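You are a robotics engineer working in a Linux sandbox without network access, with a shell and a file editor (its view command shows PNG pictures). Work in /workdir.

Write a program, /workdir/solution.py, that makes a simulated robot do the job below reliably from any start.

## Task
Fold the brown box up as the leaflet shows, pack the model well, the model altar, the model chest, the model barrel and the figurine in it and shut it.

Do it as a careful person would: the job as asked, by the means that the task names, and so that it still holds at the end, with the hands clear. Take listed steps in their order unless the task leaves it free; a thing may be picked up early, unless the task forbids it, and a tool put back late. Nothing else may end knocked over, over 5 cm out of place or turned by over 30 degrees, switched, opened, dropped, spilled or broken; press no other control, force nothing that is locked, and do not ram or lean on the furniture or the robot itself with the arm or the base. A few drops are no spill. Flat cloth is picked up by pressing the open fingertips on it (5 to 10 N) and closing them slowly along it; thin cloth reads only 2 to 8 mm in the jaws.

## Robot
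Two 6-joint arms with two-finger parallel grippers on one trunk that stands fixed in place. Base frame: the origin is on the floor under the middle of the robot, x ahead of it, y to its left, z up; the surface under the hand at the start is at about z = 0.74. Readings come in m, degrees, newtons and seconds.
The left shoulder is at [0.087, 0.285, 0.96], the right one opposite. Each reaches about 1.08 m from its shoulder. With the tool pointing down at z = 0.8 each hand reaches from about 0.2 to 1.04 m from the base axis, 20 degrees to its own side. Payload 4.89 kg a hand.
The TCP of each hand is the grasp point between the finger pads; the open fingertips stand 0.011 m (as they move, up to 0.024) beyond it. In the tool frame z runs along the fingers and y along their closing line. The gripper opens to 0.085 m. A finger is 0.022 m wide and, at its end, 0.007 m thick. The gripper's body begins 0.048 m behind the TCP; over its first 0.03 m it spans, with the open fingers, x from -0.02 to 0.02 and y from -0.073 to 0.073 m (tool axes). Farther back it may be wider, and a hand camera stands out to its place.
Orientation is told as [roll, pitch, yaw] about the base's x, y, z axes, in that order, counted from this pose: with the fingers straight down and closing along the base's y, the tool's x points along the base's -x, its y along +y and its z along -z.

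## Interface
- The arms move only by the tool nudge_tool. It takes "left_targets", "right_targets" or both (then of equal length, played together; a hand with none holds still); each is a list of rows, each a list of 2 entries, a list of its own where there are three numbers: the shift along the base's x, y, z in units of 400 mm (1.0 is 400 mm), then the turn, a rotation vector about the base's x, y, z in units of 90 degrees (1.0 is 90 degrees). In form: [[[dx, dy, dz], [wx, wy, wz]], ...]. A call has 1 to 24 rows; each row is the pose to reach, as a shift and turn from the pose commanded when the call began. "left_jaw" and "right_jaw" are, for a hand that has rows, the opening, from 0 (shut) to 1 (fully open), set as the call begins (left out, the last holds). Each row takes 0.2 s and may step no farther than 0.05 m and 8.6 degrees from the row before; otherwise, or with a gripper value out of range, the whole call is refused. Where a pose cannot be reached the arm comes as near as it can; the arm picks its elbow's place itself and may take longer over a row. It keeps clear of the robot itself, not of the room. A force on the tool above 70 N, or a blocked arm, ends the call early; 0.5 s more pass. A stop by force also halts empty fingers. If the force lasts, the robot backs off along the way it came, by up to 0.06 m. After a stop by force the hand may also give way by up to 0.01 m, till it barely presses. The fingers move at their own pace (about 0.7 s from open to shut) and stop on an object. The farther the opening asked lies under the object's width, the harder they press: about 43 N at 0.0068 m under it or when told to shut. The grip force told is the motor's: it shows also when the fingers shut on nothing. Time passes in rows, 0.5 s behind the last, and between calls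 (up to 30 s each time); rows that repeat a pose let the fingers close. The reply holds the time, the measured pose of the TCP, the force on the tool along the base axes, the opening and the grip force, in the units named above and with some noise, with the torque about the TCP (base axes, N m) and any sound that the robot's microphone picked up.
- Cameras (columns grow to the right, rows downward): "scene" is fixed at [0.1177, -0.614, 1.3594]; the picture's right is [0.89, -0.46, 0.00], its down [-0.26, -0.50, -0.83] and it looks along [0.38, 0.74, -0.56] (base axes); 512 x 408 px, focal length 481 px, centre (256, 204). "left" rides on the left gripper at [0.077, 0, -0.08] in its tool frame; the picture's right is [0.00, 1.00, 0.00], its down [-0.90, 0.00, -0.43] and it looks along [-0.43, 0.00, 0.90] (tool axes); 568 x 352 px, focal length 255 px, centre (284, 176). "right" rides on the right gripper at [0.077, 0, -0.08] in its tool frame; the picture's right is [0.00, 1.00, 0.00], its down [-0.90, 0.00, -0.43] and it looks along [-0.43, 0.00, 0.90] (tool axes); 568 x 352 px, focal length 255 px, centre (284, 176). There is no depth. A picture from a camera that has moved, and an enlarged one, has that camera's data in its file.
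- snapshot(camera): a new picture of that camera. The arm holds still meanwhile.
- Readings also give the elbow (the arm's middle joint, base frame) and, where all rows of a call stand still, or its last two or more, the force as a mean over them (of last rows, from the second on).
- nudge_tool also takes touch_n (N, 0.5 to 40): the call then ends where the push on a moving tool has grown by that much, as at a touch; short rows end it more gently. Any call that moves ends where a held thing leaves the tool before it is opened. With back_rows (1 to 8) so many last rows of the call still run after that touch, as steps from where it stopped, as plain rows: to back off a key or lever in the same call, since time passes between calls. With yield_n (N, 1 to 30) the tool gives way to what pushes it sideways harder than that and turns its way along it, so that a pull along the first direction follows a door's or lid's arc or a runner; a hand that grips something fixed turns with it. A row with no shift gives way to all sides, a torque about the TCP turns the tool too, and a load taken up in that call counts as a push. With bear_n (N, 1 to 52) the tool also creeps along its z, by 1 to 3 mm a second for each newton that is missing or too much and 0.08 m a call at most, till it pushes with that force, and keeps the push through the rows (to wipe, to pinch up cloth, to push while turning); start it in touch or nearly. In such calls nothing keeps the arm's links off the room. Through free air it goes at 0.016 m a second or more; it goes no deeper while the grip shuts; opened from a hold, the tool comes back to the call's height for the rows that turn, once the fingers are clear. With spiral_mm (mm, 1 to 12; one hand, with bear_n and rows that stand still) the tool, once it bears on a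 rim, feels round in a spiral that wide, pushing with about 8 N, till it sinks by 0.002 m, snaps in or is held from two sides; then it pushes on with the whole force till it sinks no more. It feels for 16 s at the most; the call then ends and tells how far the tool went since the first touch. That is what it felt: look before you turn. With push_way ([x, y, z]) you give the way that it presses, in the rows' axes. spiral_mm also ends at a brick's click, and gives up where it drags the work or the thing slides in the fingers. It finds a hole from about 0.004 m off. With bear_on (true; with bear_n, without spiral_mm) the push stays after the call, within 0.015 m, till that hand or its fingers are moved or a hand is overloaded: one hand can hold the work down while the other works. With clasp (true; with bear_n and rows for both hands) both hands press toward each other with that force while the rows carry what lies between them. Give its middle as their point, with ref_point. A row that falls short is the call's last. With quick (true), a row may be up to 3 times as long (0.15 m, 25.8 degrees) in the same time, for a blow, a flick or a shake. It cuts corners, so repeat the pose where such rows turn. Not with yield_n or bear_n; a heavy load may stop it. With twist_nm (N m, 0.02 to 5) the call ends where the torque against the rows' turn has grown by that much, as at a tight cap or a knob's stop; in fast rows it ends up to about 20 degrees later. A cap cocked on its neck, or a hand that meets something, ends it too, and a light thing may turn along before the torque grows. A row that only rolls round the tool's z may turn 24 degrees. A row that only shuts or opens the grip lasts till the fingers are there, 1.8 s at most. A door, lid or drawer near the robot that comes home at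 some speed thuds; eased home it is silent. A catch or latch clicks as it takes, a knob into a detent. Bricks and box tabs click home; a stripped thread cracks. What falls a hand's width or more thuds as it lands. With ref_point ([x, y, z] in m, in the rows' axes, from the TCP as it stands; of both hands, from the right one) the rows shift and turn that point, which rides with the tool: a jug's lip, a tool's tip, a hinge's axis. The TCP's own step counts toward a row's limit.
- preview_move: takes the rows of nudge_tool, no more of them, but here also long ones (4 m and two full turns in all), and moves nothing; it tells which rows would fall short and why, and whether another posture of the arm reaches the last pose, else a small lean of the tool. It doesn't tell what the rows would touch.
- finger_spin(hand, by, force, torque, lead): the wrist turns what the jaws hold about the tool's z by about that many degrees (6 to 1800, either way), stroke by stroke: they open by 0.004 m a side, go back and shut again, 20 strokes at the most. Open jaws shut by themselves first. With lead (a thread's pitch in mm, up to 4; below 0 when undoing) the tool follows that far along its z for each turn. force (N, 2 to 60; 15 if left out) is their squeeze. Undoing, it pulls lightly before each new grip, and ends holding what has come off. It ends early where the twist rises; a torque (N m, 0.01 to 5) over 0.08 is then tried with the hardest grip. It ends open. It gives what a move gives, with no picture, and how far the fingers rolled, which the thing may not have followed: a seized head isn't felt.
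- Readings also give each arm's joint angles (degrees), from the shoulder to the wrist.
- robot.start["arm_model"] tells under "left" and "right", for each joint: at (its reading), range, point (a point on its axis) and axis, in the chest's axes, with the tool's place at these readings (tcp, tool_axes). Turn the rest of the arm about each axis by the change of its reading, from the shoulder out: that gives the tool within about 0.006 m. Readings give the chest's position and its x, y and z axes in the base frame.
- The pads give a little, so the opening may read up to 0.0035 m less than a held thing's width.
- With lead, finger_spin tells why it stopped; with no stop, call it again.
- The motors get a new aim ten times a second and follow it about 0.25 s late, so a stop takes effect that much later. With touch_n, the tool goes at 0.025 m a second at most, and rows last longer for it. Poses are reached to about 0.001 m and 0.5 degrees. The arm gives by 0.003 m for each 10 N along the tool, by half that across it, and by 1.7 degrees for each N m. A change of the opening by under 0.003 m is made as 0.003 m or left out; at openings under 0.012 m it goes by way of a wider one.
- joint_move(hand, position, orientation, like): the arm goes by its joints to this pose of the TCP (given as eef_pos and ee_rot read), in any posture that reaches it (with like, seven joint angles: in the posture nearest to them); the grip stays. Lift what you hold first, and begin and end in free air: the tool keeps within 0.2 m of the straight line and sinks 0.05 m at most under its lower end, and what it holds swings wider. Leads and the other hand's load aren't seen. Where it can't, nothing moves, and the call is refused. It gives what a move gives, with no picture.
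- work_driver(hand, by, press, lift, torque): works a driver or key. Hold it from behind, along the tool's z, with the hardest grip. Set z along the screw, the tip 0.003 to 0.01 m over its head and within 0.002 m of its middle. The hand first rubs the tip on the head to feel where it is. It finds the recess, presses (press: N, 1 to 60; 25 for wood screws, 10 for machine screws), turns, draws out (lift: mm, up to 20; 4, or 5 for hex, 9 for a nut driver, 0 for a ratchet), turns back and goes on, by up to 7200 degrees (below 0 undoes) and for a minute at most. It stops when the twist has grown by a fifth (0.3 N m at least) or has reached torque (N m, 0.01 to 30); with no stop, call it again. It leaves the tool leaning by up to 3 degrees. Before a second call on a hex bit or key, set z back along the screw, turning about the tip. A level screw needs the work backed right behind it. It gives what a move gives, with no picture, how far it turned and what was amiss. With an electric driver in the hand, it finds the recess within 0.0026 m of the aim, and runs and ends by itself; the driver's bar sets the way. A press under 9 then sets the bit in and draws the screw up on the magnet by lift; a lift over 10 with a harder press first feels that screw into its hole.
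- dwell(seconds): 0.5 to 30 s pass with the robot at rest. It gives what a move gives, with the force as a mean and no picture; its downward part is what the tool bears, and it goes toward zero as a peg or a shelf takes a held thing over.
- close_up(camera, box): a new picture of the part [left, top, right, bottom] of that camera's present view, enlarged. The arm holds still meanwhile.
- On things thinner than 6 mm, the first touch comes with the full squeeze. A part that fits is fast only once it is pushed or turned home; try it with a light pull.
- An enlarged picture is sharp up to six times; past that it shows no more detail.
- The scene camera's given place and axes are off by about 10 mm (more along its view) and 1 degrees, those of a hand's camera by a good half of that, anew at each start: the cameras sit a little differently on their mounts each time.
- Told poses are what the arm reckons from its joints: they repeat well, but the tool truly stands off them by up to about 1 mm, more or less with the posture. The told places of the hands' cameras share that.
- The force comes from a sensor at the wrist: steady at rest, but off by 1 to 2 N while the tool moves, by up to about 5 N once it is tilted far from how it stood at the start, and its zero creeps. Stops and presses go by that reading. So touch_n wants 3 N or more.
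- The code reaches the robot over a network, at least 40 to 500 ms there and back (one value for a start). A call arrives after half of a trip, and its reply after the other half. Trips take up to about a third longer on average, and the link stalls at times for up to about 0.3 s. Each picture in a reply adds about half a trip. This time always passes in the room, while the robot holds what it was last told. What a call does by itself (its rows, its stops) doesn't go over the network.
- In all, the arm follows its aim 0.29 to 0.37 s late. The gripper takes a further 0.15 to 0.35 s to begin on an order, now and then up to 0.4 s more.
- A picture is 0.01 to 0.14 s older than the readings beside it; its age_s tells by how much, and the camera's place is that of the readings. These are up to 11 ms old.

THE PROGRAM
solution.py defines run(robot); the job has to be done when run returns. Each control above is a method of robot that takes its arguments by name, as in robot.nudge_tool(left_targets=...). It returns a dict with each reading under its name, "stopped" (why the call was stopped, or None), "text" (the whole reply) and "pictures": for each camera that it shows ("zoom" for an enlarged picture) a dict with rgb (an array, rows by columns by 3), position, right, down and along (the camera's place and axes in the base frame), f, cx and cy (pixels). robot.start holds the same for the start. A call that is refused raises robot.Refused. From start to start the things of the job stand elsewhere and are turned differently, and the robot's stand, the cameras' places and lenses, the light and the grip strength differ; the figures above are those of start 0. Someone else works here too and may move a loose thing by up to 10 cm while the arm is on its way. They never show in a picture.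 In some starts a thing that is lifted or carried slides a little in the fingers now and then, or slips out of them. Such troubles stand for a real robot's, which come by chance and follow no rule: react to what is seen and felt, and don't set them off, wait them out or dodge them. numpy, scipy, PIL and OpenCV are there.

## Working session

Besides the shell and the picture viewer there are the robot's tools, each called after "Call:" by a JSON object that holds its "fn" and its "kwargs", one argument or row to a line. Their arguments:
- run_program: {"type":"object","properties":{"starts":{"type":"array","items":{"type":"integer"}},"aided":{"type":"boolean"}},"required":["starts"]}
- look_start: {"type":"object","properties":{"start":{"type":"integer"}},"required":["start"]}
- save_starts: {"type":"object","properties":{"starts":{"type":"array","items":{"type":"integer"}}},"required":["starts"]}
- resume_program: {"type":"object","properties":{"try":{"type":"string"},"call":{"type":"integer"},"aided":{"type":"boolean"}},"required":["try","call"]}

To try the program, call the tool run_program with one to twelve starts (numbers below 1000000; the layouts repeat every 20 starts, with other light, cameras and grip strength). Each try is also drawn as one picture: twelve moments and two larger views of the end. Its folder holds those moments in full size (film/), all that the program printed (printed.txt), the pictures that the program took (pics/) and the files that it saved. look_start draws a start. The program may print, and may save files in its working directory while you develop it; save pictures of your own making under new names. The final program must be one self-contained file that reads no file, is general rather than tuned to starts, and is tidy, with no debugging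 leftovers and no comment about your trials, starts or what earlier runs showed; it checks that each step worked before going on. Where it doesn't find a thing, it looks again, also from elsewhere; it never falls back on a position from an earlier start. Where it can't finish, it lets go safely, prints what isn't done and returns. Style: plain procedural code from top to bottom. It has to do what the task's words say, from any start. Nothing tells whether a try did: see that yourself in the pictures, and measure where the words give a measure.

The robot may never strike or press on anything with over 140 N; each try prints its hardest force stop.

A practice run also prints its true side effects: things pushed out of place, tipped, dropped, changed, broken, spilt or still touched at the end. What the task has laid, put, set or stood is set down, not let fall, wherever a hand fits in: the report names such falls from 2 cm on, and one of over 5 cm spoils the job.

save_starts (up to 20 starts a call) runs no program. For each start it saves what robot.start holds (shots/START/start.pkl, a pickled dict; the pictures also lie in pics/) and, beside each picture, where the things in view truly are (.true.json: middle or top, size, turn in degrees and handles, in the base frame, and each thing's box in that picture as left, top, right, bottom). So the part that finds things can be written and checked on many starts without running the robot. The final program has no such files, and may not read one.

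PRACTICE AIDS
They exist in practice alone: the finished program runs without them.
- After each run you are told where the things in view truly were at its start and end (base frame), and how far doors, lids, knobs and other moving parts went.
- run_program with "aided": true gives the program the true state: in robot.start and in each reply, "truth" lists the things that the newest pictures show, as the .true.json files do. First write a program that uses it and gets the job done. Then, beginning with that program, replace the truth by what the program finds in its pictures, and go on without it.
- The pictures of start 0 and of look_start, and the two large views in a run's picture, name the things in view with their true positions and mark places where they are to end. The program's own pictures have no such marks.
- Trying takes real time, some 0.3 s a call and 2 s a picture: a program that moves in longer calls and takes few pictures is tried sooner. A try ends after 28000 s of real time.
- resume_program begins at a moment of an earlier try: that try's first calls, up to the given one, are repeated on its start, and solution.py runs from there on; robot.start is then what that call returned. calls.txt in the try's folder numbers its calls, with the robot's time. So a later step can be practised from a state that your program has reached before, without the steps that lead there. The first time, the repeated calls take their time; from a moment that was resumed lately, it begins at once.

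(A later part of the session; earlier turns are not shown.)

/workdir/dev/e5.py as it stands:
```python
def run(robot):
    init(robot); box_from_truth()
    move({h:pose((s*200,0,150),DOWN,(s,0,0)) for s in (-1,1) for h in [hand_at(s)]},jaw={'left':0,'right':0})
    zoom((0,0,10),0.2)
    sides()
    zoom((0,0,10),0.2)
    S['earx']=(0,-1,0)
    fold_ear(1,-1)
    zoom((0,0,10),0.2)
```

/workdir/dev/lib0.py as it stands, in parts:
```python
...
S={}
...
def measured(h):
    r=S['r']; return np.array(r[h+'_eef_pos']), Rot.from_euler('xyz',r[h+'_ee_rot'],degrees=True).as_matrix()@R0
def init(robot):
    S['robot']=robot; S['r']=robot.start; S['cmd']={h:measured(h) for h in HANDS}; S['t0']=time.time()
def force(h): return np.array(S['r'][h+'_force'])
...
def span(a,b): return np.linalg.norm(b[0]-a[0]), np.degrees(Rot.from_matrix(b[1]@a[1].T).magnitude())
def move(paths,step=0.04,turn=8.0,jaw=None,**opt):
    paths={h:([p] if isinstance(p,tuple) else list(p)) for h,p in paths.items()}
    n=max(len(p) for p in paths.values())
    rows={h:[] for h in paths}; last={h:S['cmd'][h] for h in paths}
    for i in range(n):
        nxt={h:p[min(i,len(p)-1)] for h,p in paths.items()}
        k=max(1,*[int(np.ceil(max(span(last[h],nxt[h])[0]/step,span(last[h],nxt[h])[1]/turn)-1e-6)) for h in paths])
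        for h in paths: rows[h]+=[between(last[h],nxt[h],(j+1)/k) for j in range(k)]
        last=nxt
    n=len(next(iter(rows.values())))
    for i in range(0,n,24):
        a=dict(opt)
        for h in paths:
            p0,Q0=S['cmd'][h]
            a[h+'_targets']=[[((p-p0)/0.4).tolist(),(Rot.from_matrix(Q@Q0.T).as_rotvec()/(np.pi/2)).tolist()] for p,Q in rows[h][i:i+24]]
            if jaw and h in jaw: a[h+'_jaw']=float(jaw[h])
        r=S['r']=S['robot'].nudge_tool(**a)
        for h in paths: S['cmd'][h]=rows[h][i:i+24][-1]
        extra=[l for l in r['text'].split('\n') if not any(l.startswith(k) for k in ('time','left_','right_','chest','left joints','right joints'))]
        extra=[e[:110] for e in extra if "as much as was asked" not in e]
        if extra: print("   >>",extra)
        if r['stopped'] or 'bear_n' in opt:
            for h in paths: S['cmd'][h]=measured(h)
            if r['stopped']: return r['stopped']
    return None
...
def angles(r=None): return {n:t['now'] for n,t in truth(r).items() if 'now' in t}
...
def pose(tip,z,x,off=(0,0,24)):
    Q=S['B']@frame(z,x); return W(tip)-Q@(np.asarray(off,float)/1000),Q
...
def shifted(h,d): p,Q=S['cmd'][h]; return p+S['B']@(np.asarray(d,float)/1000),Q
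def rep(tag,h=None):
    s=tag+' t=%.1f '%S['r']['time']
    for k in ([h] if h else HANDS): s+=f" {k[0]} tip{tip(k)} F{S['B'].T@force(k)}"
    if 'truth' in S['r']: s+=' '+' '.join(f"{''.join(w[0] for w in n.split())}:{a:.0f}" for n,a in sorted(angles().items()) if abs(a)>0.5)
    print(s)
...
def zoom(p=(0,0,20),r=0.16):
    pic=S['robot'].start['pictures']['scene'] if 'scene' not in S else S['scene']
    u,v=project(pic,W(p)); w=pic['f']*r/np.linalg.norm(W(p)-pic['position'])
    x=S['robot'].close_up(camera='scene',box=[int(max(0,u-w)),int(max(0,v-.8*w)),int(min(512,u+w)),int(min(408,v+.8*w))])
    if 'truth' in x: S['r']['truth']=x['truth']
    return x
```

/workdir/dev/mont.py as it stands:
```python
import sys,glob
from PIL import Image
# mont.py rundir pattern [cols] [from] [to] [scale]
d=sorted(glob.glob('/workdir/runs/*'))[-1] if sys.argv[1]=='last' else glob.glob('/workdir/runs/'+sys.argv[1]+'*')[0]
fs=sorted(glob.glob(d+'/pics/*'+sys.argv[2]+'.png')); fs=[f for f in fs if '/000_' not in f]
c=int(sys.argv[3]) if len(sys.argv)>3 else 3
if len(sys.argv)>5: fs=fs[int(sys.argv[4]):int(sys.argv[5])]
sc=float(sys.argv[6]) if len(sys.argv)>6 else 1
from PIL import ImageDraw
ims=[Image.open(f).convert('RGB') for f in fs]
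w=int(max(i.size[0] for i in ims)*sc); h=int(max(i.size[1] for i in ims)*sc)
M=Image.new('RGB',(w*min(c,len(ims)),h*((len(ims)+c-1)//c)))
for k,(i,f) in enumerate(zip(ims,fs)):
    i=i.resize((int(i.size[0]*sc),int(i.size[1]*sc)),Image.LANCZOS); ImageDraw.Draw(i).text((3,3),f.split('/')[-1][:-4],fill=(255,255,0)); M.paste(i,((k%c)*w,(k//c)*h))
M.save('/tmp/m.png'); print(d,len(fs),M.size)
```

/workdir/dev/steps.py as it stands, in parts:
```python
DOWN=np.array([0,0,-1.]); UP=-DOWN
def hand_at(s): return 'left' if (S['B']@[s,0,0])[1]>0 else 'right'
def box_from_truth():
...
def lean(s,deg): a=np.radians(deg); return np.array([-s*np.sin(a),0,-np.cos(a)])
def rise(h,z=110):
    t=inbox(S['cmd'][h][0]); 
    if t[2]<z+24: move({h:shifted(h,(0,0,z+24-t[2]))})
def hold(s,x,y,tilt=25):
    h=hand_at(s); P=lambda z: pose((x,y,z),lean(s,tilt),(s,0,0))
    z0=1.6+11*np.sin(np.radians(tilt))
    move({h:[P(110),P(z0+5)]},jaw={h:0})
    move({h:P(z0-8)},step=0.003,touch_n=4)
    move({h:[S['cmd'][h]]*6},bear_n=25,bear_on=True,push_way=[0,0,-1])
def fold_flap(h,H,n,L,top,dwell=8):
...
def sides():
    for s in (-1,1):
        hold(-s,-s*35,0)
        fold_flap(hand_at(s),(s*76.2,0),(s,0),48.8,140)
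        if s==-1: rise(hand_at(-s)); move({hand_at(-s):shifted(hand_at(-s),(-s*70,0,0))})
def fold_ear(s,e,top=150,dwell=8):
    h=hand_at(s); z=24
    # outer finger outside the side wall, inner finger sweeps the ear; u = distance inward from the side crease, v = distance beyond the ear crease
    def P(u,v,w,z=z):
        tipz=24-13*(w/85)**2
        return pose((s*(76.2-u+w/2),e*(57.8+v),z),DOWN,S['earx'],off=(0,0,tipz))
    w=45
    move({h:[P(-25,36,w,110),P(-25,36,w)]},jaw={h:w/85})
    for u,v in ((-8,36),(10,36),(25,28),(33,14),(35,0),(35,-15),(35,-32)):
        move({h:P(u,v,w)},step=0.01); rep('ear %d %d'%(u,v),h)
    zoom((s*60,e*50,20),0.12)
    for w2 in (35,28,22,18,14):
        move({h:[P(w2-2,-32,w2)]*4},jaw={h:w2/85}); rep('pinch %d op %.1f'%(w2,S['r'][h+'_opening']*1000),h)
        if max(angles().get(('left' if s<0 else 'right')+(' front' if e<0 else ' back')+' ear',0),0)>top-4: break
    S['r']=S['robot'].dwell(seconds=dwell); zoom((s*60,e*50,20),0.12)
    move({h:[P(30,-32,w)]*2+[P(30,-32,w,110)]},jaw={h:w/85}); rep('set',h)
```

View /workdir/runs/011_start17/film.png

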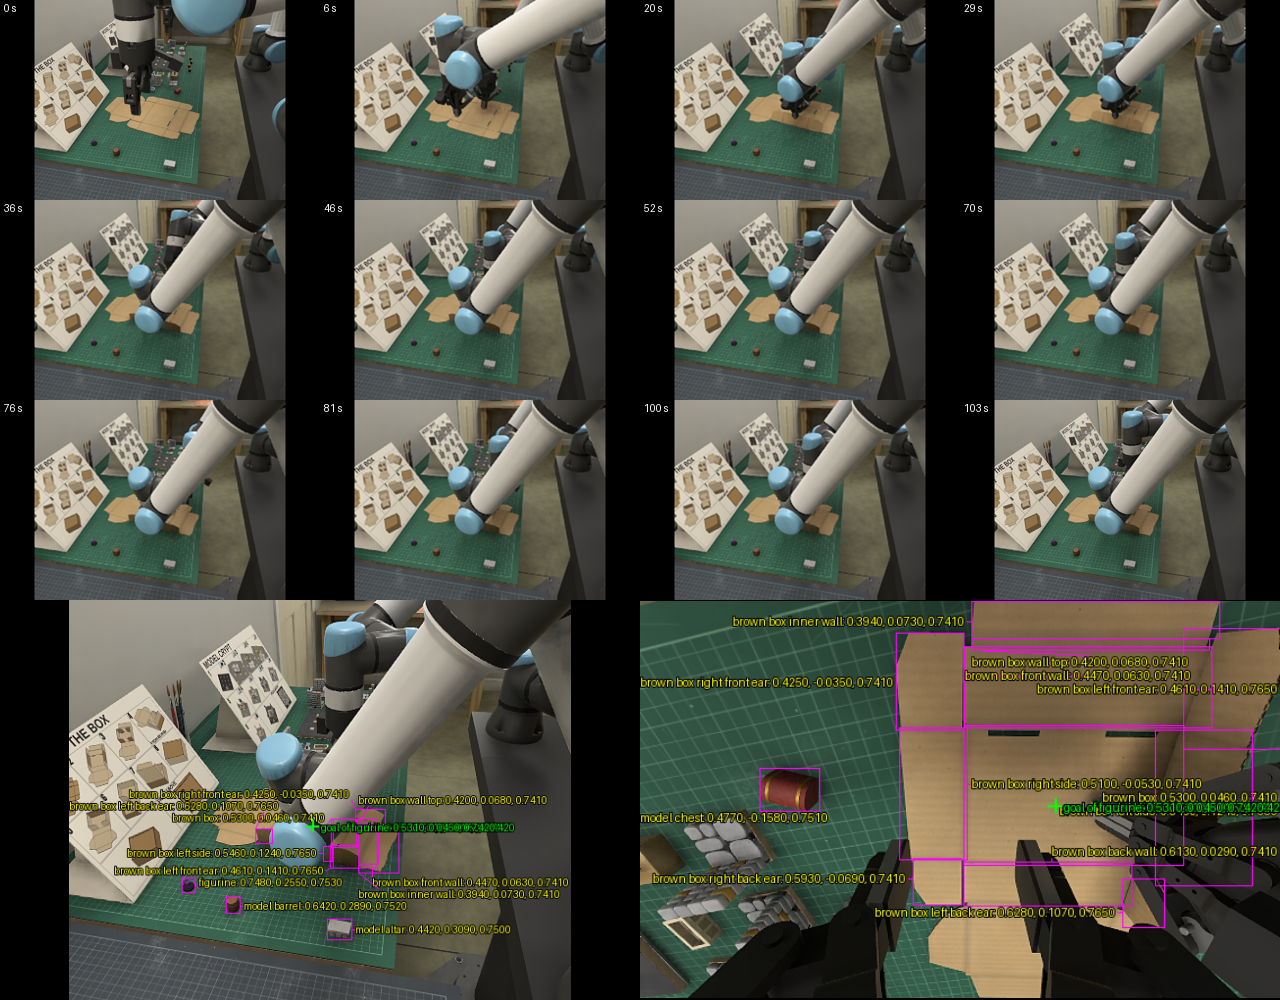

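```bash
cd /workdir; python3 - <<'E'
s=open('dev/lib0.py').read()
s=s.replace('if "as much as was asked" not in e]','if "as much as was asked" not in e and "stops so far" not in e]')
s+='''
def sync(h):
    p,Q=measured(h); d=span(S['cmd'][h],(p,Q))
    if d[0]>0.0012 or d[1]>0.6: print('   sync',h,(p-S['cmd'][h][0])*1000,'%.1f'%d[1])
    S['cmd'][h]=(p,Q)
def snap(h):
    x=S['robot'].snapshot(camera=h)
    if 'truth' in x: S['r']['truth']=x['truth']
    return x['pictures'][h]
'''
open('dev/lib0.py','w').write(s)
s=open('dev/steps.py').read()
s=s.replace("""    if t[2]<z+24: move({h:shifted(h,(0,0,z+24-t[2]))})
""","""    if t[2]<z+24: move({h:[shifted(h,(0,0,z+24-t[2]))]*2})
    sync(h)
""")
s=s.replace("zoom((s*60,e*50,20),0.12)","snap(h)")
open('dev/steps.py','w').write(s)
s=open('dev/e5.py').read()
s=s.replace("    zoom((0,0,10),0.2)\n    sides()\n    zoom((0,0,10),0.2)","    snap('right')\n    sides()\n    snap('right')").replace("    zoom((0,0,10),0.2)","    snap('right')")
open('dev/e5.py','w').write(s)
E
cat dev/lib0.py dev/steps.py dev/e5.py > solution.py
```

```text
(no output)
```

Call:
{"fn": "run_program", "kwargs": {
  "starts": [17],
  "aided": true
}}

```text
start 17: the program ran to its end; ended at 94 s after 39 calls; force stops 0; side effects: post box is still touched; picture: runs/012_start17/film.png
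truly, at the start (base frame, m): brown box middle [0.527, 0.038, 0.741], turned -101.0 degrees; model well middle [0.613, -0.151, 0.749], turned -42.0 degrees; brown box inside top [0.528, 0.038, 0.742], turned -101.0 degrees; model altar middle [0.442, 0.309, 0.75], turned -3.0 degrees; model chest middle [0.477, -0.158, 0.751], turned 64.0 degrees; model barrel middle [0.642, 0.289, 0.752], turned 79.0 degrees; figurine middle [0.748, 0.255, 0.753], turned 106.0 degrees; crypt wall tile middle [0.515, -0.235, 0.771], turned -87.0 degrees; crypt corner tile middle [0.6, -0.235, 0.777], turned -86.0 degrees; model plank door middle [0.515, -0.325, 0.769], turned -90.0 degrees; crypt corner tile middle [0.685, -0.235, 0.777], turned -84.0 degrees; door holder middle [0.515, -0.325, 0.751], turned -90.0 degrees; brown box right back ear middle [0.591, -0.076, 0.741], turned to 0.0 degrees (shut 90.0, open 0.0); brown box right side middle [0.508, -0.061, 0.741], turned to -0.0 degrees (shut 90.0, open 0.0); model tomb middle [0.6, -0.325, 0.749], turned -82.0 degrees; brown box right front ear middle [0.423, -0.044, 0.741], turned to -0.0 degrees (shut 90.0, open 0.0)
truly, at the end (base frame, m): brown box middle [0.533, 0.038, 0.741], turned -100.0 degrees; model well middle [0.613, -0.151, 0.749], turned -42.0 degrees; brown box inside top [0.534, 0.038, 0.742], turned -100.0 degrees; model altar middle [0.442, 0.309, 0.75], turned -3.0 degrees; model chest middle [0.477, -0.158, 0.751], turned 64.0 degrees; model barrel middle [0.642, 0.289, 0.752], turned 79.0 degrees; figurine middle [0.748, 0.255, 0.753], turned 106.0 degrees; brown box left side middle [0.547, 0.122, 0.764], turned to 68.5 degrees (shut 90.0, open 0.0); brown box left front ear middle [0.461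, 0.137, 0.764], turned to -0.5 degrees (shut 90.0, open 0.0); brown box left back ear middle [0.63, 0.108, 0.764], turned to 0.5 degrees (shut 90.0, open 0.0); brown box front wall middle [0.449, 0.052, 0.741], turned to 0.0 degrees (shut 90.0, open 0.0); brown box back wall middle [0.616, 0.024, 0.741], turned to 0.1 degrees (shut 90.0, open 0.0); brown box right side middle [0.519, -0.04, 0.765], turned to 81.8 degrees (shut 90.0, open 0.0); brown box right front ear middle [0.434, -0.026, 0.765], turned to 0.6 degrees (shut 90.0, open 0.0); brown box wall top middle [0.422, 0.057, 0.741], turned to -0.3 degrees (shut 90.0, open 0.0); brown box inner wall middle [0.396, 0.061, 0.741], turned to 0.3 degrees (shut 90.0, open 0.0)
truly, parts that move: brown box right back ear turns from 90 (shut) to 0 (open) degrees: 0 at the start, -5.1 to 0.1 on the way, -1.3 at the end; brown box right side turns from 90 (shut) to 0 (open) degrees: -0 at the start, -0 to 138.1 on the way, 81.8 at the end; brown box right front ear turns from 90 (shut) to 0 (open) degrees: -0 at the start, -5.1 to 16.2 on the way, 0.6 at the end; brown box left side turns from 90 (shut) to 0 (open) degrees: -0 at the start, -0 to 139.4 on the way, 68.5 at the end; brown box left back ear turns from 90 (shut) to 0 (open) degrees: 0 at the start, -7.4 to 0.5 on the way, 0.5 at the end; brown box left front ear turns from 90 (shut) to 0 (open) degrees: -0 at the start, -7.4 to -0 on the way, -0.5 at the end; brown box back wall turns from 90 (shut) to 0 (open) degrees: -0 at the start, -0 to 2.7 on the way, 0.1 at the end; brown box front wall turns from 90 (shut) to 0 (open) degrees: -0 at the start, -9 to -0 on the way, 0 at the end
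box [527.3  37.9 740. ] -101.0
lifted 10.9 t=15.0  l tip[-127.7   -1.2   26.1] F[-10.9  -1.2   3.7] ls:33
over t=28.8  l tip[-57.   -0.7  28. ] F[-2.8 -1.1  3.5] lbe:-7 lfe:-7 ls:139
set t=31.0  l tip[-113.5   -0.7  110.6] F[ 0.3 -0.3  0.1] lbe:-1 lfe:-1 ls:82
   sync right [  0.1   0.2 -10.5] 0.4
lifted 10.4 t=45.3  r tip[128.3  -0.7  25.2] F[10.4  0.2  3. ] lbe:-1 lfe:-1 ls:82 rs:31
over t=59.1  r tip[57.8 -0.9 28.5] F[ 1.8 -0.   3.4] lbe:-1 lfe:-1 ls:82 rbe:-5 rfe:-5 rs:138
set t=61.4  r tip[115.4  -0.7 110.2] F[ 0.2 -0.9  0.2] lbe:-1 lfe:-1 ls:82 rbe:-1 rfe:-1 rs:82
ear -8 36 t=67.3  r tip[106.6 -94.4  20.7] F[ 0.5 -0.5  0.4] lbe:-1 lfe:-1 ls:82 rfe:11 rs:91
ear 10 36 t=68.5  r tip[ 90.  -93.6  20.7] F[5.8 0.7 2.1] bw:1 fw:-3 iw:2 lbe:-1 lfe:-1 ls:82 rfe:16 rs:104
ear 25 28 t=69.6  r tip[ 76.3 -88.6  19.7] F[ 7.3 -5.8  1.2] bw:2 fw:-8 iw:3 lbe:-1 lfe:-1 ls:82 rfe:16 rs:118 wt:2
ear 33 14 t=70.8  r tip[ 67.  -74.3  21. ] F[ 5.9 -5.6  3. ] bw:3 fw:-9 iw:4 lfe:-1 ls:68 rfe:15 rs:126 wt:2
ear 35 0 t=72.5  r tip[ 63.1 -59.9  20.8] F[ 1.5 -7.   3.2] lfe:-1 ls:68 rs:136
ear 35 -15 t=73.7  r tip[ 63.7 -43.2  21.8] F[ 2.3 -2.4  2.5] lfe:-1 ls:68 rfe:-3 rs:138
ear 35 -32 t=74.8  r tip[ 64.1 -25.8  21.5] F[ 2.1 -2.3  3.1] lfe:-1 ls:68 rbe:-4 rfe:-4 rs:138
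pinch 35 op 36.9 t=76.6  r tip[ 61.4 -24.8  22.6] F[3.2 0.4 1.5] lfe:-1 ls:68 rbe:-4 rfe:-4 rs:138
pinch 28 op 28.9 t=78.1  r tip[ 64.2 -25.4  23.3] F[2.1 0.1 1.8] lfe:-1 ls:68 rbe:-2 rfe:-2 rs:137
pinch 22 op 22.0 t=79.7  r tip[ 67.2 -25.6  23.5] F[ 1.7 -0.1  0.5] lfe:-1 ls:68 rbe:-1 rs:136
pinch 18 op 18.1 t=81.2  r tip[ 69.4 -25.5  24. ] F[ 1.1 -0.9  0.8] lfe:-1 ls:68 rbe:-1 rs:135
pinch 14 op 13.7 t=82.8  r tip[ 70.8 -25.5  24.3] F[ 0.4 -0.6  2.4] ls:68 rbe:-1 rs:131
set t=93.4  r tip[ 68.9 -25.9 106.5] F[-0.5 -0.2  0.1] ls:68 rfe:1 rs:82
```

```bash
cd /workdir; python3 dev/mont.py last right 2 1 5
```

```text
/workdir/runs/012_start17 4 (1136, 704)
```

View /tmp/m.png

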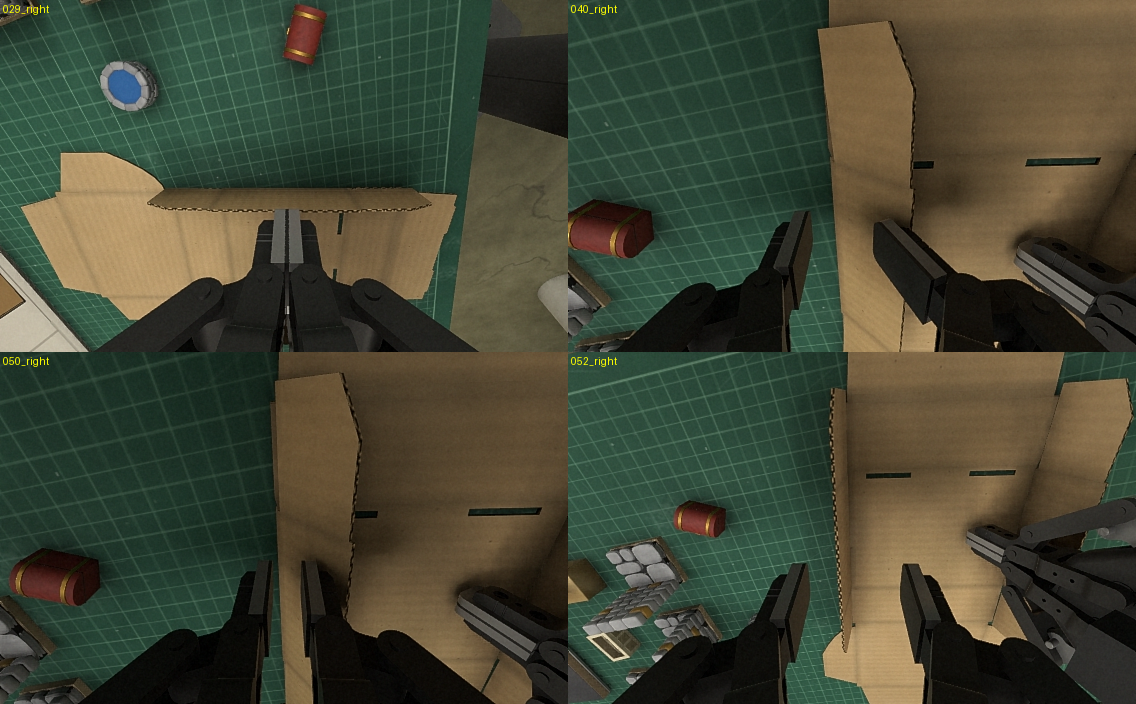

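```bash
cd /workdir; python3 - <<'E'
s=open('dev/steps.py').read()
s=s[:s.index('def fold_ear')]
s=s.replace("def hold(s,x,y,tilt=25)","def hold(s,x,y,tilt=20)")
s=s.replace("""        hold(-s,-s*35,0)
        fold_flap(hand_at(s),(s*76.2,0),(s,0),48.8,140)
        if s==-1: rise(hand_at(-s)); move({hand_at(-s):shifted(hand_at(-s),(-s*70,0,0))})
""","""        hold(-s,-s*25,0)
        fold_flap(hand_at(s),(s*76.2,0),(s,0),48.8,140)
        if s==-1: unhold(-s)
def unhold(s):
    h=hand_at(s); move({h:[shifted(h,(0,0,25))]*2}); sync(h); move({h:[pose((s*60,0,110),lean(s,20),(s,0,0)),pose((s*130,0,120),DOWN,(s,0,0))]})
""")
s+='''
def fold_ear(s,e,top=148,dwell=8):
    h=hand_at(s); sg=np.radians(84)
    a=np.array([s*np.cos(sg),0,np.sin(sg)]); m=np.array([-s*np.sin(sg),0,np.cos(sg)]); H=np.array([s*76.2,e*57.8,0.8])
    def P(phi,up=0):
        d=np.array([0,e,0])*np.cos(np.radians(phi))+m*np.sin(np.radians(phi))
        return pose(H+a*(28+up)+d*(43 if e<0 else 40),-a,-d)
    move({h:[pose((s*110,0,110),DOWN,(s,0,0)),P(0,70)]},jaw={h:0.35})
    move({h:P(0)},step=0.025)
    move({h:[P(0)]*4},jaw={h:0}); rep('grip op %.1f'%(S['r'][h+'_opening']*1000),h)
    for rng in ((8,48),(56,96),(104,top)):
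        move({h:[P(x) for x in np.linspace(rng[0],rng[1],7)]}); rep('ear',h)
    S['r']=S['robot'].dwell(seconds=dwell)
    move({h:[P(x) for x in np.linspace(top,88,9)]}); rep('back',h)
    move({h:[P(88)]*3},jaw={h:0.2}); move({h:P(88,70)}); rep('set',h)
def ears():
    for s in (1,-1):
        if s==-1: unhold(s); hold(-s,-s*25,0)
        for e in (-1,1): fold_ear(s,e)
        move({hand_at(s):pose((s*130,0,120),DOWN,(s,0,0))}); snap(hand_at(s))
'''
open('dev/steps.py','w').write(s)
E
cat > dev/e5.py <<'E'
def run(robot):
    init(robot); box_from_truth()
    move({h:pose((s*200,0,150),DOWN,(s,0,0)) for s in (-1,1) for h in [hand_at(s)]},jaw={'left':0,'right':0})
    snap('right')
    sides()
    snap('right')
    ears()
    unhold(1); snap('right')
E
cat dev/lib0.py dev/steps.py dev/e5.py > solution.py
```

```text
(no output)
```

Call:
{"fn": "run_program", "kwargs": {
  "starts": [4],
  "aided": true
}}

```text
start 4: the program ran to its end; ended at 202 s after 73 calls; force stops 0; side effects: none; picture: runs/013_start4/film.png
truly, at the start (base frame, m): brown box middle [0.536, -0.048, 0.741], turned -96.0 degrees; model well middle [0.466, -0.22, 0.749], turned 74.0 degrees; brown box inside top [0.538, -0.048, 0.742], turned -96.0 degrees; model altar middle [0.702, 0.112, 0.75], turned -170.0 degrees; model chest middle [0.698, -0.25, 0.751], turned -126.0 degrees; model barrel middle [0.76, 0.11, 0.752], turned 173.0 degrees; figurine middle [0.67, 0.176, 0.753], turned -166.0 degrees; brown box left side middle [0.547, 0.052, 0.741], turned to -0.0 degrees (shut 90.0, open 0.0); brown box left back ear middle [0.631, 0.043, 0.741], turned to 0.0 degrees (shut 90.0, open 0.0); brown box left front ear middle [0.46, 0.061, 0.741],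 turned to -0.0 degrees (shut 90.0, open 0.0); crypt wall tile middle [0.565, -0.385, 0.771], turned -87.0 degrees; crypt corner tile middle [0.65, -0.385, 0.777], turned -86.0 degrees; brown box right back ear middle [0.61, -0.157, 0.741], turned to 0.0 degrees (shut 90.0, open 0.0); brown box left lid wing middle [0.713, 0.024, 0.741], turned to 0.0 degrees (shut 90.0, open 0.0); brown box right side middle [0.526, -0.148, 0.741], turned to -0.0 degrees (shut 90.0, open 0.0); brown box right lid wing middle [0.695, -0.155, 0.741], turned to 0.0 degrees (shut 90.0, open 0.0)
truly, at the end (base frame, m): brown box middle [0.537, -0.049, 0.741], turned -96.0 degrees; model well middle [0.466, -0.22, 0.749], turned 74.0 degrees; brown box inside top [0.539, -0.049, 0.742], turned -96.0 degrees; model altar middle [0.702, 0.112, 0.75], turned -170.0 degrees; model chest middle [0.698, -0.25, 0.751], turned -126.0 degrees; model barrel middle [0.76, 0.11, 0.752], turned 173.0 degrees; figurine middle [0.67, 0.176, 0.753], turned -166.0 degrees; brown box right side middle [0.53, -0.127, 0.765], turned to 82.9 degrees (shut 90.0, open 0.0); brown box left side middle [0.545, 0.03, 0.765], turned to 82.5 degrees (shut 90.0, open 0.0); brown box left back ear middle [0.601, -0.002, 0.769], turned to 87.8 degrees (shut 90.0, open 0.0); brown box right front ear middle [0.474, -0.093, 0.769], turned to 87.0 degrees (shut 90.0, open 0.0); brown box right back ear middle [0.591, -0.107, 0.768], turned to 88.0 degrees (shut 90.0, open 0.0); brown box left front ear middle [0.484, 0.008, 0.769], turned to 87.3 degrees (shut 90.0, open 0.0); brown box front wall middle [0.453, -0.04, 0.741], turned to 0.0 degrees (shut 90.0, open 0.0); brown box back wall middle [0.622, -0.057,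 0.741], turned to 0.0 degrees (shut 90.0, open 0.0); brown box wall top middle [0.426, -0.037, 0.741], turned to -0.0 degrees (shut 90.0, open 0.0)
truly, parts that move: brown box left side turns from 90 (shut) to 0 (open) degrees: -0 at the start, -0 to 138.6 on the way, 82.5 at the end; brown box left back ear turns from 90 (shut) to 0 (open) degrees: 0 at the start, -5.7 to 148 on the way, 87.8 at the end; brown box left front ear turns from 90 (shut) to 0 (open) degrees: -0 at the start, -5.7 to 147.2 on the way, 87.3 at the end; brown box right back ear turns from 90 (shut) to 0 (open) degrees: 0 at the start, -7 to 148.3 on the way, 88 at the end; brown box left lid wing turns from 90 (shut) to 0 (open) degrees: 0 at the start, 0 to 0 on the way, 0 at the end; brown box right side turns from 90 (shut) to 0 (open) degrees: -0 at the start, -0 to 139.2 on the way, 82.9 at the end; brown box right lid wing turns from 90 (shut) to 0 (open) degrees: 0 at the start, 0 to 0 on the way, -0 at the end; brown box right front ear turns from 90 (shut) to 0 (open) degrees: -0 at the start, -7.1 to 146.7 on the way, 87 at the end
tip[57.8 -0.3 28.1] F[ 3.4 -0.5  2. ] lbe:-1 lfe:-1 ls:82 rbe:-7 rfe:-7 rs:139
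set t=66.1  r tip[114.5   0.2 109.7] F[-0.3 -0.3 -0.1] lbe:-1 lfe:-1 ls:82 rbe:-1 rfe:-1 rs:82
grip op 2.3 t=73.6  r tip[  79.7 -100.9   28.3] F[-0.2 -0.1  0. ] lbe:-1 lfe:-1 ls:82 rs:84
ear t=75.8  r tip[ 46.6 -85.8  32. ] F[-3.5  0.5  2.3] lbe:-1 lfe:-1 ls:82 rfe:48 rs:84
ear t=78.1  r tip[ 35.2 -51.1  33.4] F[-3.7  3.9  1. ] lbe:-1 lfe:-1 ls:82 rfe:95 rs:83
ear t=80.3  r tip[ 56.2 -18.5  31.2] F[-1.3  5.8  1.7] lbe:-1 lfe:-1 ls:82 rbe:-1 rfe:147 rs:83
back t=91.7  r tip[ 34.4 -58.8  33.4] F[-5.  -2.   1.6] lbe:-1 lfe:-1 ls:82 rfe:88 rs:83
set t=95.0  r tip[ 44.3 -59.3 102. ] F[-0.4 -0.  -1.2] lbe:-1 lfe:-1 ls:82 rbe:-1 rfe:87 rs:83
grip op 2.9 t=102.6  r tip[81.1 98.2 27.9] F[ 3.1  0.3 -0.1] lbe:-1 lfe:-1 ls:82 rbe:2 rfe:87 rs:85
ear t=104.8  r tip[51.3 85.  30.5] F[ 4.2 -0.2 -0.1] lbe:-1 lfe:-1 ls:82 rbe:49 rfe:87 rs:85
ear t=107.1  r tip[41.2 54.4 31.4] F[ 4.1  0.8 -0.9] lbe:-1 lfe:-1 ls:82 rbe:97 rfe:87 rs:85
ear t=109.4  r tip[59.1 24.7 29.9] F[ 3.2  0.4 -1.7] lbe:-1 lfe:-1 ls:82 rbe:148 rfe:87 rs:85
back t=121.0  r tip[40.4 60.  31.9] F[ 3.8  0.1 -2.4] lbe:-1 lfe:-1 ls:82 rbe:89 rfe:87 rs:85
set t=124.7  r tip[ 46.8  59.9 102.1] F[-0.3  0.1 -0.5] lbe:-1 lfe:-1 ls:82 rbe:88 rfe:87 rs:83
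   sync left [ -0.7   0.  -10.5] 0.1
grip op 2.3 t=143.6  l tip[ -79.2 -100.3   28.9] F[-1.6 -0.5  0.1] lfe:1 ls:84 rbe:88 rfe:87 rs:83
ear t=145.8  l tip[-46.4 -86.2  32.7] F[0.6 3.7 0.6] lfe:48 ls:84 rbe:88 rfe:87 rs:83
ear t=148.1  l tip[-34.7 -51.6  34.5] F[3.3 5.4 0.9] lfe:96 ls:83 rbe:88 rfe:87 rs:83
ear t=150.3  l tip[-55.8 -19.2  32. ] F[1.8 6.3 1.2] lbe:-1 lfe:147 ls:82 rbe:88 rfe:87 rs:83
back t=161.7  l tip[-34.5 -59.5  34.5] F[ 4.9 -0.5  2.2] lfe:88 ls:83 rbe:88 rfe:87 rs:83
set t=166.3  l tip[-43.1 -58.1 102.2] F[-0.4  0.1  0.3] lbe:-1 lfe:87 ls:82 rbe:88 rfe:87 rs:83
grip op 2.9 t=173.9  l tip[-79.3  98.7  28.4] F[-3.5  0.1  1.3] lbe:1 lfe:87 ls:85 rbe:88 rfe:87 rs:83
ear t=176.1  l tip[-49.6  85.   31.4] F[-2.7 -1.5  0.1] lbe:49 lfe:87 ls:84 rbe:88 rfe:87 rs:83
ear t=178.5  l tip[-39.1  54.1  32.7] F[-1.3 -2.4  0.1] lbe:96 lfe:87 ls:84 rbe:88 rfe:87 rs:83
ear t=180.7  l tip[-57.6  23.9  30.7] F[-0.4 -2.7  0.4] lbe:148 lfe:87 ls:84 rbe:88 rfe:87 rs:83
back t=192.2  l tip[-38.7  60.6  32.8] F[0.2 1.8 0. ] lbe:88 lfe:87 ls:84 rbe:88 rfe:87 rs:83
set t=195.3  l tip[-46.7  60.1 101.8] F[-0.5 -0.1  0. ] lbe:88 lfe:87 ls:82 rbe:88 rfe:87 rs:83
   sync right [ -0.2   0.2 -11.1] 0.2
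```

```bash
cd /workdir
cat >> dev/steps.py <<'E'
def tipz(w): return np.sqrt(57.5**2-(w/2-5.7)**2)-33.2
def front(s=1):
    h=hand_at(s); hold(-s,-s*30,18)
    sn=lambda a: np.sin(np.radians(a)); cs=lambda a: np.cos(np.radians(a))
    P=lambda y,z: pose((s*0,y-7.5,z),DOWN,(s,0,0))
    move({h:[P(-168,110),P(-168,8)]},jaw={h:0}); snap(h)
    move({h:[P(-168,4),P(-167,-1.5),P(-167,-1.5),P(-163,-1.5)]},step=0.005); rep('pre',h)
    L=49
    for aa in ((0,0,2,4),(7,10,15),(20,25,30,35)):
        move({h:[P(-112-(L-2.5)*cs(a),-1.5+(L-2.5)*sn(a)) for a in aa]},step=0.005); rep('lift',h)
    move({h:[P(-165,22),P(-165,1.5)]}); rep('down',h)
    for y,z in ((-158,4),(-150,12),(-140,18),(-130,20),(-120,22),(-110,25),(-100,29),(-90,34),(-80,38),(-70,40),(-62,40)):
        move({h:P(y,z)},step=0.006); rep('push',h)
        if y in (-120,-90,-62): snap(h)
E
cat > dev/e6.py <<'E'
def run(robot):
    init(robot); S['r']=dict(S['r']); 
    if 'right_eef_pos' not in S['r']: S['r']=robot.dwell(seconds=0.5)
    snap('right'); box_from_truth()
    front()
E
python3 - <<'E'
s=open('/workdir/dev/lib0.py').read()
s=s.replace("S['r']=robot.start; ","S['r']=robot.start if 'right_eef_pos' in robot.start else robot.dwell(seconds=0.5); ")
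open('/workdir/dev/lib0.py','w').write(s)
E
cat dev/lib0.py dev/steps.py dev/e6.py > solution.py; tail -3 runs/013_start4/calls.txt
```

```text
71 198.4 s nudge_tool
72 201.3 s nudge_tool
73 201.6 s snapshot
```

Call:
{"fn": "resume_program", "kwargs": {
  "try": "013_start4",
  "call": 72,
  "aided": true
}}

```text
start 4: the program ran to its end; ended at 235 s after 25 calls; force stops 0; side effects: post box is still touched; picture: runs/014_start4/film.png
truly, at the start (base frame, m): brown box middle [0.536, -0.048, 0.741], turned -96.0 degrees; model well middle [0.466, -0.22, 0.749], turned 74.0 degrees; brown box inside top [0.538, -0.048, 0.742], turned -96.0 degrees; model altar middle [0.702, 0.112, 0.75], turned -170.0 degrees; model chest middle [0.698, -0.25, 0.751], turned -126.0 degrees; model barrel middle [0.76, 0.11, 0.752], turned 173.0 degrees; figurine middle [0.67, 0.176, 0.753], turned -166.0 degrees; brown box left side middle [0.547, 0.052, 0.741], turned to -0.0 degrees (shut 90.0, open 0.0); brown box left back ear middle [0.631, 0.043, 0.741], turned to 0.0 degrees (shut 90.0, open 0.0); brown box left front ear middle [0.46, 0.061, 0.741], turned to -0.0 degrees (shut 90.0, open 0.0); crypt wall tile middle [0.565, -0.385, 0.771], turned -87.0 degrees; crypt corner tile middle [0.65, -0.385, 0.777], turned -86.0 degrees; brown box right back ear middle [0.61, -0.157, 0.741], turned to 0.0 degrees (shut 90.0, open 0.0); brown box left lid wing middle [0.713, 0.024, 0.741], turned to 0.0 degrees (shut 90.0, open 0.0); brown box right side middle [0.526, -0.148, 0.741], turned to -0.0 degrees (shut 90.0, open 0.0); brown box right lid wing middle [0.695, -0.155, 0.741], turned to 0.0 degrees (shut 90.0, open 0.0)
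truly, at the end (base frame, m): brown box middle [0.539, -0.049, 0.741], turned -96.0 degrees; model well middle [0.466, -0.22, 0.749], turned 74.0 degrees; brown box inside top [0.54, -0.049, 0.742], turned -96.0 degrees; model altar middle [0.702, 0.112, 0.75], turned -170.0 degrees; model chest middle [0.698, -0.25, 0.751], turned -126.0 degrees; model barrel middle [0.76, 0.11, 0.752], turned 173.0 degrees; figurine middle [0.67, 0.176, 0.753], turned -166.0 degrees; brown box left back ear middle [0.603, -0.002, 0.768], turned to 87.7 degrees (shut 90.0, open 0.0); brown box left side middle [0.547, 0.03, 0.765], turned to 82.5 degrees (shut 90.0, open 0.0); brown box left front ear middle [0.485, 0.007, 0.769], turned to 87.3 degrees (shut 90.0, open 0.0); brown box right front ear middle [0.475, -0.093, 0.769], turned to 86.9 degrees (shut 90.0, open 0.0); brown box front wall middle [0.454, -0.041, 0.741], turned to -0.0 degrees (shut 90.0, open 0.0); brown box wall top middle [0.427, -0.038, 0.741], turned to 0.1 degrees (shut 90.0, open 0.0); brown box back wall middle [0.624, -0.057, 0.741], turned to 0.2 degrees (shut 90.0, open 0.0); brown box inner wall middle [0.401, -0.035, 0.741], turned to 0.2 degrees (shut 90.0, open 0.0); brown box right back ear middle [0.592, -0.107, 0.768], turned to 87.9 degrees (shut 90.0, open 0.0)
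truly, parts that move: brown box left side turns from 90 (shut) to 0 (open) degrees: -0 at the start, -0 to 138.6 on the way, 82.5 at the end; brown box left back ear turns from 90 (shut) to 0 (open) degrees: 0 at the start, -5.7 to 148 on the way, 87.7 at the end; brown box left front ear turns from 90 (shut) to 0 (open) degrees: -0 at the start, -5.7 to 147.2 on the way, 87.3 at the end; brown box right back ear turns from 90 (shut) to 0 (open) degrees: 0 at the start, -7 to 148.3 on the way, 87.9 at the end; brown box left lid wing turns from 90 (shut) to 0 (open) degrees: 0 at the start, 0 to 0 on the way, 0 at the end; brown box right side turns from 90 (shut) to 0 (open) degrees: -0 at the start, -0 to 139.2 on the way, 82.9 at the end; brown box right lid wing turns from 90 (shut) to 0 (open) degrees: 0 at the start, 0 to 0 on the way, -0 at the end; brown box right front ear turns from 90 (shut) to 0 (open) degrees: -0 at the start, -7.1 to 146.7 on the way, 86.9 at the end
box [537.4 -48.8 740. ] -95.83469808393643
pre t=214.0  r tip[  -0.2 -170.2   -0.4] F[-0.4 -0.5 -0.3] lbe:88 lfe:87 ls:82 rbe:88 rfe:87
lift t=215.6  r tip[   0.4 -166.     3.1] F[-1.1 -2.6 -0.3] fw:2 lbe:88 lfe:87 ls:82 rbe:88 rfe:87
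lift t=217.0  r tip[   0.5 -164.9   11.7] F[ 0.8 -3.6 -0.6] fw:4 iw:3 lbe:88 lfe:87 ls:82 rbe:88 rfe:87 wt:3
lift t=218.7  r tip[   0.5 -159.2   26.3] F[ 0.7 -7.9  1.1] fw:4 iw:12 lbe:88 lfe:87 ls:82 rbe:88 rfe:87 wt:12
down t=219.9  r tip[  -0.3 -172.1    2.8] F[-0.4 -0.2  0.2] lbe:88 lfe:87 ls:82 rbe:88 rfe:87
push t=221.2  r tip[  -0.2 -164.9    5.2] F[-0.5 -0.2 -0.5] lbe:88 lfe:87 ls:82 rbe:88 rfe:87
push t=222.4  r tip[   0.4 -157.2   13.3] F[-0.4 -0.6 -0.6] lbe:88 lfe:87 ls:82 rbe:88 rfe:87
push t=223.7  r tip[   0.2 -147.3   18.9] F[-0.5 -0.2 -0.5] lbe:88 lfe:87 ls:82 rbe:88 rfe:87
push t=224.9  r tip[   0.3 -136.9   21.4] F[-0.1 -0.7 -0.3] lbe:88 lfe:87 ls:82 rbe:88 rfe:87
push t=226.2  r tip[   0.2 -127.3   23.2] F[-0.7 -0.3 -0.6] lbe:88 lfe:87 ls:82 rbe:88 rfe:87
push t=227.8  r tip[   0.  -116.9   26.2] F[-0.5 -0.2  0. ] lbe:88 lfe:87 ls:82 rbe:88 rfe:87
push t=229.1  r tip[   0.1 -107.7   29.8] F[-0.5 -0.4 -0.5] lbe:88 lfe:87 ls:82 rbe:88 rfe:87
push t=230.3  r tip[ -0.  -97.3  34.8] F[-0.7 -0.4 -0.5] lbe:88 lfe:87 ls:82 rbe:88 rfe:87
push t=231.9  r tip[  0.2 -87.3  39.4] F[-0.2 -0.5 -0.7] lbe:88 lfe:87 ls:82 rbe:88 rfe:87
push t=233.2  r tip[ -0.2 -77.8  40.6] F[-0.6 -0.2 -0.5] lbe:88 lfe:87 ls:82 rbe:88 rfe:87
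push t=234.4  r tip[  0.3 -69.6  41. ] F[-0.6 -0.5 -0.6] lbe:88 lfe:87 ls:82 rbe:88 rfe:87
```

```bash
cd /workdir; python3 dev/mont.py last right 2 -4 99
```

```text
/workdir/runs/014_start4 4 (1136, 704)
```

View /tmp/m.png

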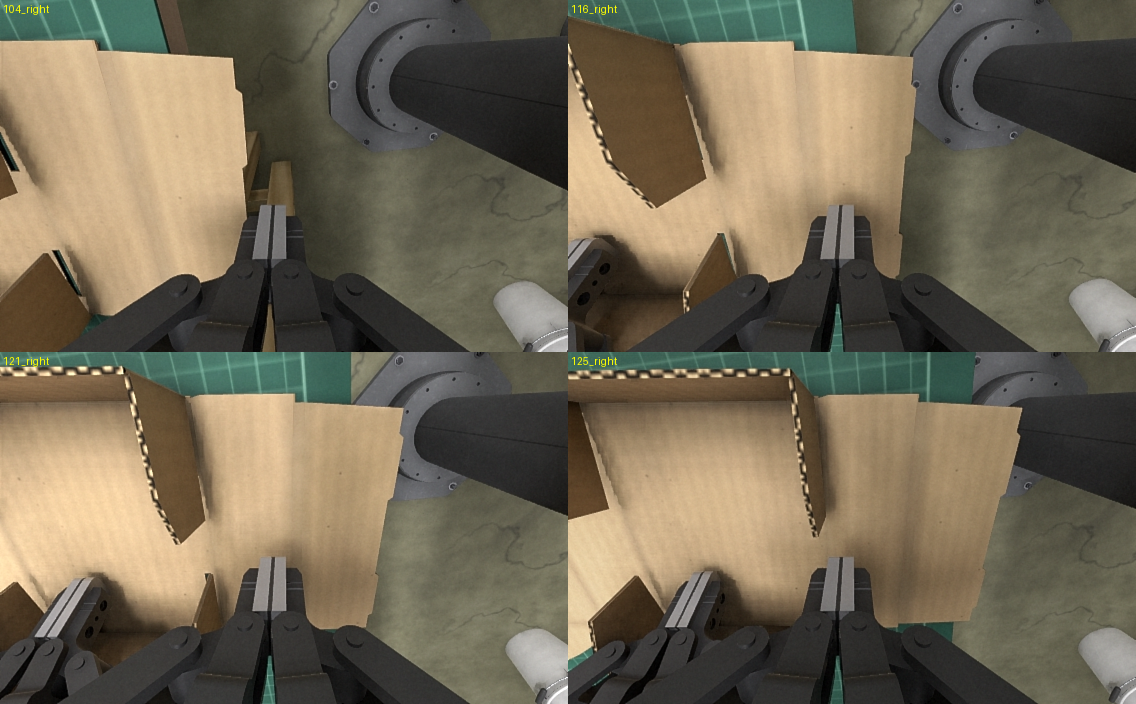

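```bash
cd /workdir; python3 - <<'E'
s=open('/workdir/dev/steps.py').read()
i=s.index("    for aa in ((0,0,2,4)")
s=s[:i]+'''    for aa in ((0,0,2,4,7,10,15,20,25,30,35),(40,45,50),(55,60,65)):
        move({h:[P(-112-(L-2.5)*cs(a),-1.5+(L-2.5)*sn(a)) for a in aa]},step=0.005); rep('lift',h)
    for y,z in ((-128,34),(-124,26),(-118,20),(-110,22),(-100,27),(-90,32),(-80,36),(-70,38),(-62,38)):
        move({h:P(y,z)},step=0.006); rep('push',h)
        if y in (-118,-90,-62): snap(h)
    S['r']=S['robot'].dwell(seconds=5); 
    move({h:P(-130,38)},step=0.01); rep('released',h); snap(h)
'''
open('/workdir/dev/steps.py','w').write(s)
s=open('/workdir/dev/lib0.py').read()
s=s.replace("if abs(a)>0.5)","if abs(a)>0.5 and (n not in S.get('seen',{}) or abs(a-S['seen'][n])>1.5 or n in S.get('always',())))\n    if 'truth' in S['r']: S.setdefault('seen',{}).update({n:a for n,a in angles().items() if abs(a-S.get('seen',{}).get(n,0))>1.5})")
open('/workdir/dev/lib0.py','w').write(s)
E
sed -i "s/    front()/    S['always']=('front wall','wall top','inner wall'); front()/" dev/e6.py
cat dev/lib0.py dev/steps.py dev/e6.py > solution.py
```

```text
(no output)
```

Call:
{"fn": "resume_program", "kwargs": {
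  "try": "013_start4",
  "call": 72,
  "aided": true
}}

```text
start 4: the program ran to its end; ended at 240 s after 25 calls; force stops 0; side effects: post box is still touched; picture: runs/015_start4/film.png
truly, at the start (base frame, m): brown box middle [0.536, -0.048, 0.741], turned -96.0 degrees; model well middle [0.466, -0.22, 0.749], turned 74.0 degrees; brown box inside top [0.538, -0.048, 0.742], turned -96.0 degrees; model altar middle [0.702, 0.112, 0.75], turned -170.0 degrees; model chest middle [0.698, -0.25, 0.751], turned -126.0 degrees; model barrel middle [0.76, 0.11, 0.752], turned 173.0 degrees; figurine middle [0.67, 0.176, 0.753], turned -166.0 degrees; brown box left side middle [0.547, 0.052, 0.741], turned to -0.0 degrees (shut 90.0, open 0.0); brown box left back ear middle [0.631, 0.043, 0.741], turned to 0.0 degrees (shut 90.0, open 0.0); brown box left front ear middle [0.46, 0.061, 0.741], turned to -0.0 degrees (shut 90.0, open 0.0); crypt wall tile middle [0.565, -0.385, 0.771], turned -87.0 degrees; crypt corner tile middle [0.65, -0.385, 0.777], turned -86.0 degrees; brown box right back ear middle [0.61, -0.157, 0.741], turned to 0.0 degrees (shut 90.0, open 0.0); brown box left lid wing middle [0.713, 0.024, 0.741], turned to 0.0 degrees (shut 90.0, open 0.0); brown box right side middle [0.526, -0.148, 0.741], turned to -0.0 degrees (shut 90.0, open 0.0); brown box right lid wing middle [0.695, -0.155, 0.741], turned to 0.0 degrees (shut 90.0, open 0.0)
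truly, at the end (base frame, m): brown box middle [0.539, -0.049, 0.741], turned -96.0 degrees; model well middle [0.466, -0.22, 0.749], turned 74.0 degrees; brown box inside top [0.54, -0.049, 0.742], turned -96.0 degrees; model altar middle [0.702, 0.112, 0.75], turned -170.0 degrees; model chest middle [0.698, -0.25, 0.751], turned -126.0 degrees; model barrel middle [0.76, 0.11, 0.752], turned 173.0 degrees; figurine middle [0.67, 0.176, 0.753], turned -166.0 degrees; brown box left back ear middle [0.602, -0.002, 0.769], turned to 87.7 degrees (shut 90.0, open 0.0); brown box left side middle [0.547, 0.03, 0.765], turned to 82.5 degrees (shut 90.0, open 0.0); brown box inner wall middle [0.4, -0.035, 0.741], turned to -0.3 degrees (shut 90.0, open 0.0); brown box wall top middle [0.427, -0.038, 0.741], turned to -0.0 degrees (shut 90.0, open 0.0); brown box left front ear middle [0.485, 0.007, 0.769], turned to 87.3 degrees (shut 90.0, open 0.0); brown box back wall middle [0.623, -0.057, 0.741], turned to 0.2 degrees (shut 90.0, open 0.0); brown box front wall middle [0.454, -0.04, 0.741], turned to 0.1 degrees (shut 90.0, open 0.0); brown box right back ear middle [0.592, -0.107, 0.768], turned to 87.9 degrees (shut 90.0, open 0.0); brown box right front ear middle [0.475, -0.093, 0.769], turned to 86.9 degrees (shut 90.0, open 0.0)
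truly, parts that move: brown box left side turns from 90 (shut) to 0 (open) degrees: -0 at the start, -0 to 82.5 on the way, 82.5 at the end; brown box left back ear turns from 90 (shut) to 0 (open) degrees: 0 at the start, 0 to 87.8 on the way, 87.7 at the end; brown box left front ear turns from 90 (shut) to 0 (open) degrees: -0 at the start, -0 to 87.3 on the way, 87.3 at the end; brown box right back ear turns from 90 (shut) to 0 (open) degrees: 0 at the start, 0 to 88 on the way, 87.9 at the end; brown box left lid wing turns from 90 (shut) to 0 (open) degrees: 0 at the start, 0 to 0 on the way, 0 at the end; brown box right side turns from 90 (shut) to 0 (open) degrees: -0 at the start, -0 to 82.9 on the way, 82.9 at the end; brown box right lid wing turns from 90 (shut) to 0 (open) degrees: 0 at the start, 0 to 0 on the way, 0 at the end; brown box right front ear turns from 90 (shut) to 0 (open) degrees: 87 at the start, 86.9 to 87 on the way, 86.9 at the end
box [537.4 -48.8 740. ] -95.83469808393643
pre t=213.2  r tip[  -0.1 -170.2    0. ] F[-0.6 -0.5 -0.4] lbe:88 lfe:87 ls:82 rbe:88 rfe:87
lift t=216.2  r tip[  -0.3 -157.1   26.7] F[-0.2 -0.6 -0.9] 
lift t=217.7  r tip[  -0.2 -148.7   35.3] F[-0.4 -0.4 -0.6] 
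lift t=219.2  r tip[  -0.4 -138.6   41.3] F[-0.5 -0.2 -0.2] 
push t=220.4  r tip[   0.  -135.1   35.6] F[-0.4 -0.  -0.1] 
push t=221.7  r tip[   0.2 -131.4   27.4] F[-0.4 -0.3 -0.4] 
push t=222.9  r tip[   0.3 -125.    21.2] F[-0.6 -0.6 -0.1] 
push t=224.5  r tip[  -0.1 -117.2   22.7] F[-0.3 -0.5 -0.7] 
push t=225.8  r tip[   0.1 -107.3   28.6] F[-0.2 -0.5 -0.3] 
push t=227.0  r tip[ -0.1 -97.4  33.3] F[-0.7 -0.3 -0.4] 
push t=228.7  r tip[ -0.1 -87.1  36.8] F[-0.2 -0.5 -0.5] 
push t=229.9  r tip[ -0.3 -77.6  39.3] F[-0.4 -0.4 -0.4] 
push t=231.2  r tip[ -0.  -68.9  39.2] F[-0.6 -0.5 -0.2] 
released t=239.8  r tip[   0.1 -137.    39.1] F[-0.2  0.3 -0.5]
```

```bash
cd /workdir; python3 dev/mont.py last right 2 -4 99
```

```text
/workdir/runs/015_start4 4 (1136, 704)
```

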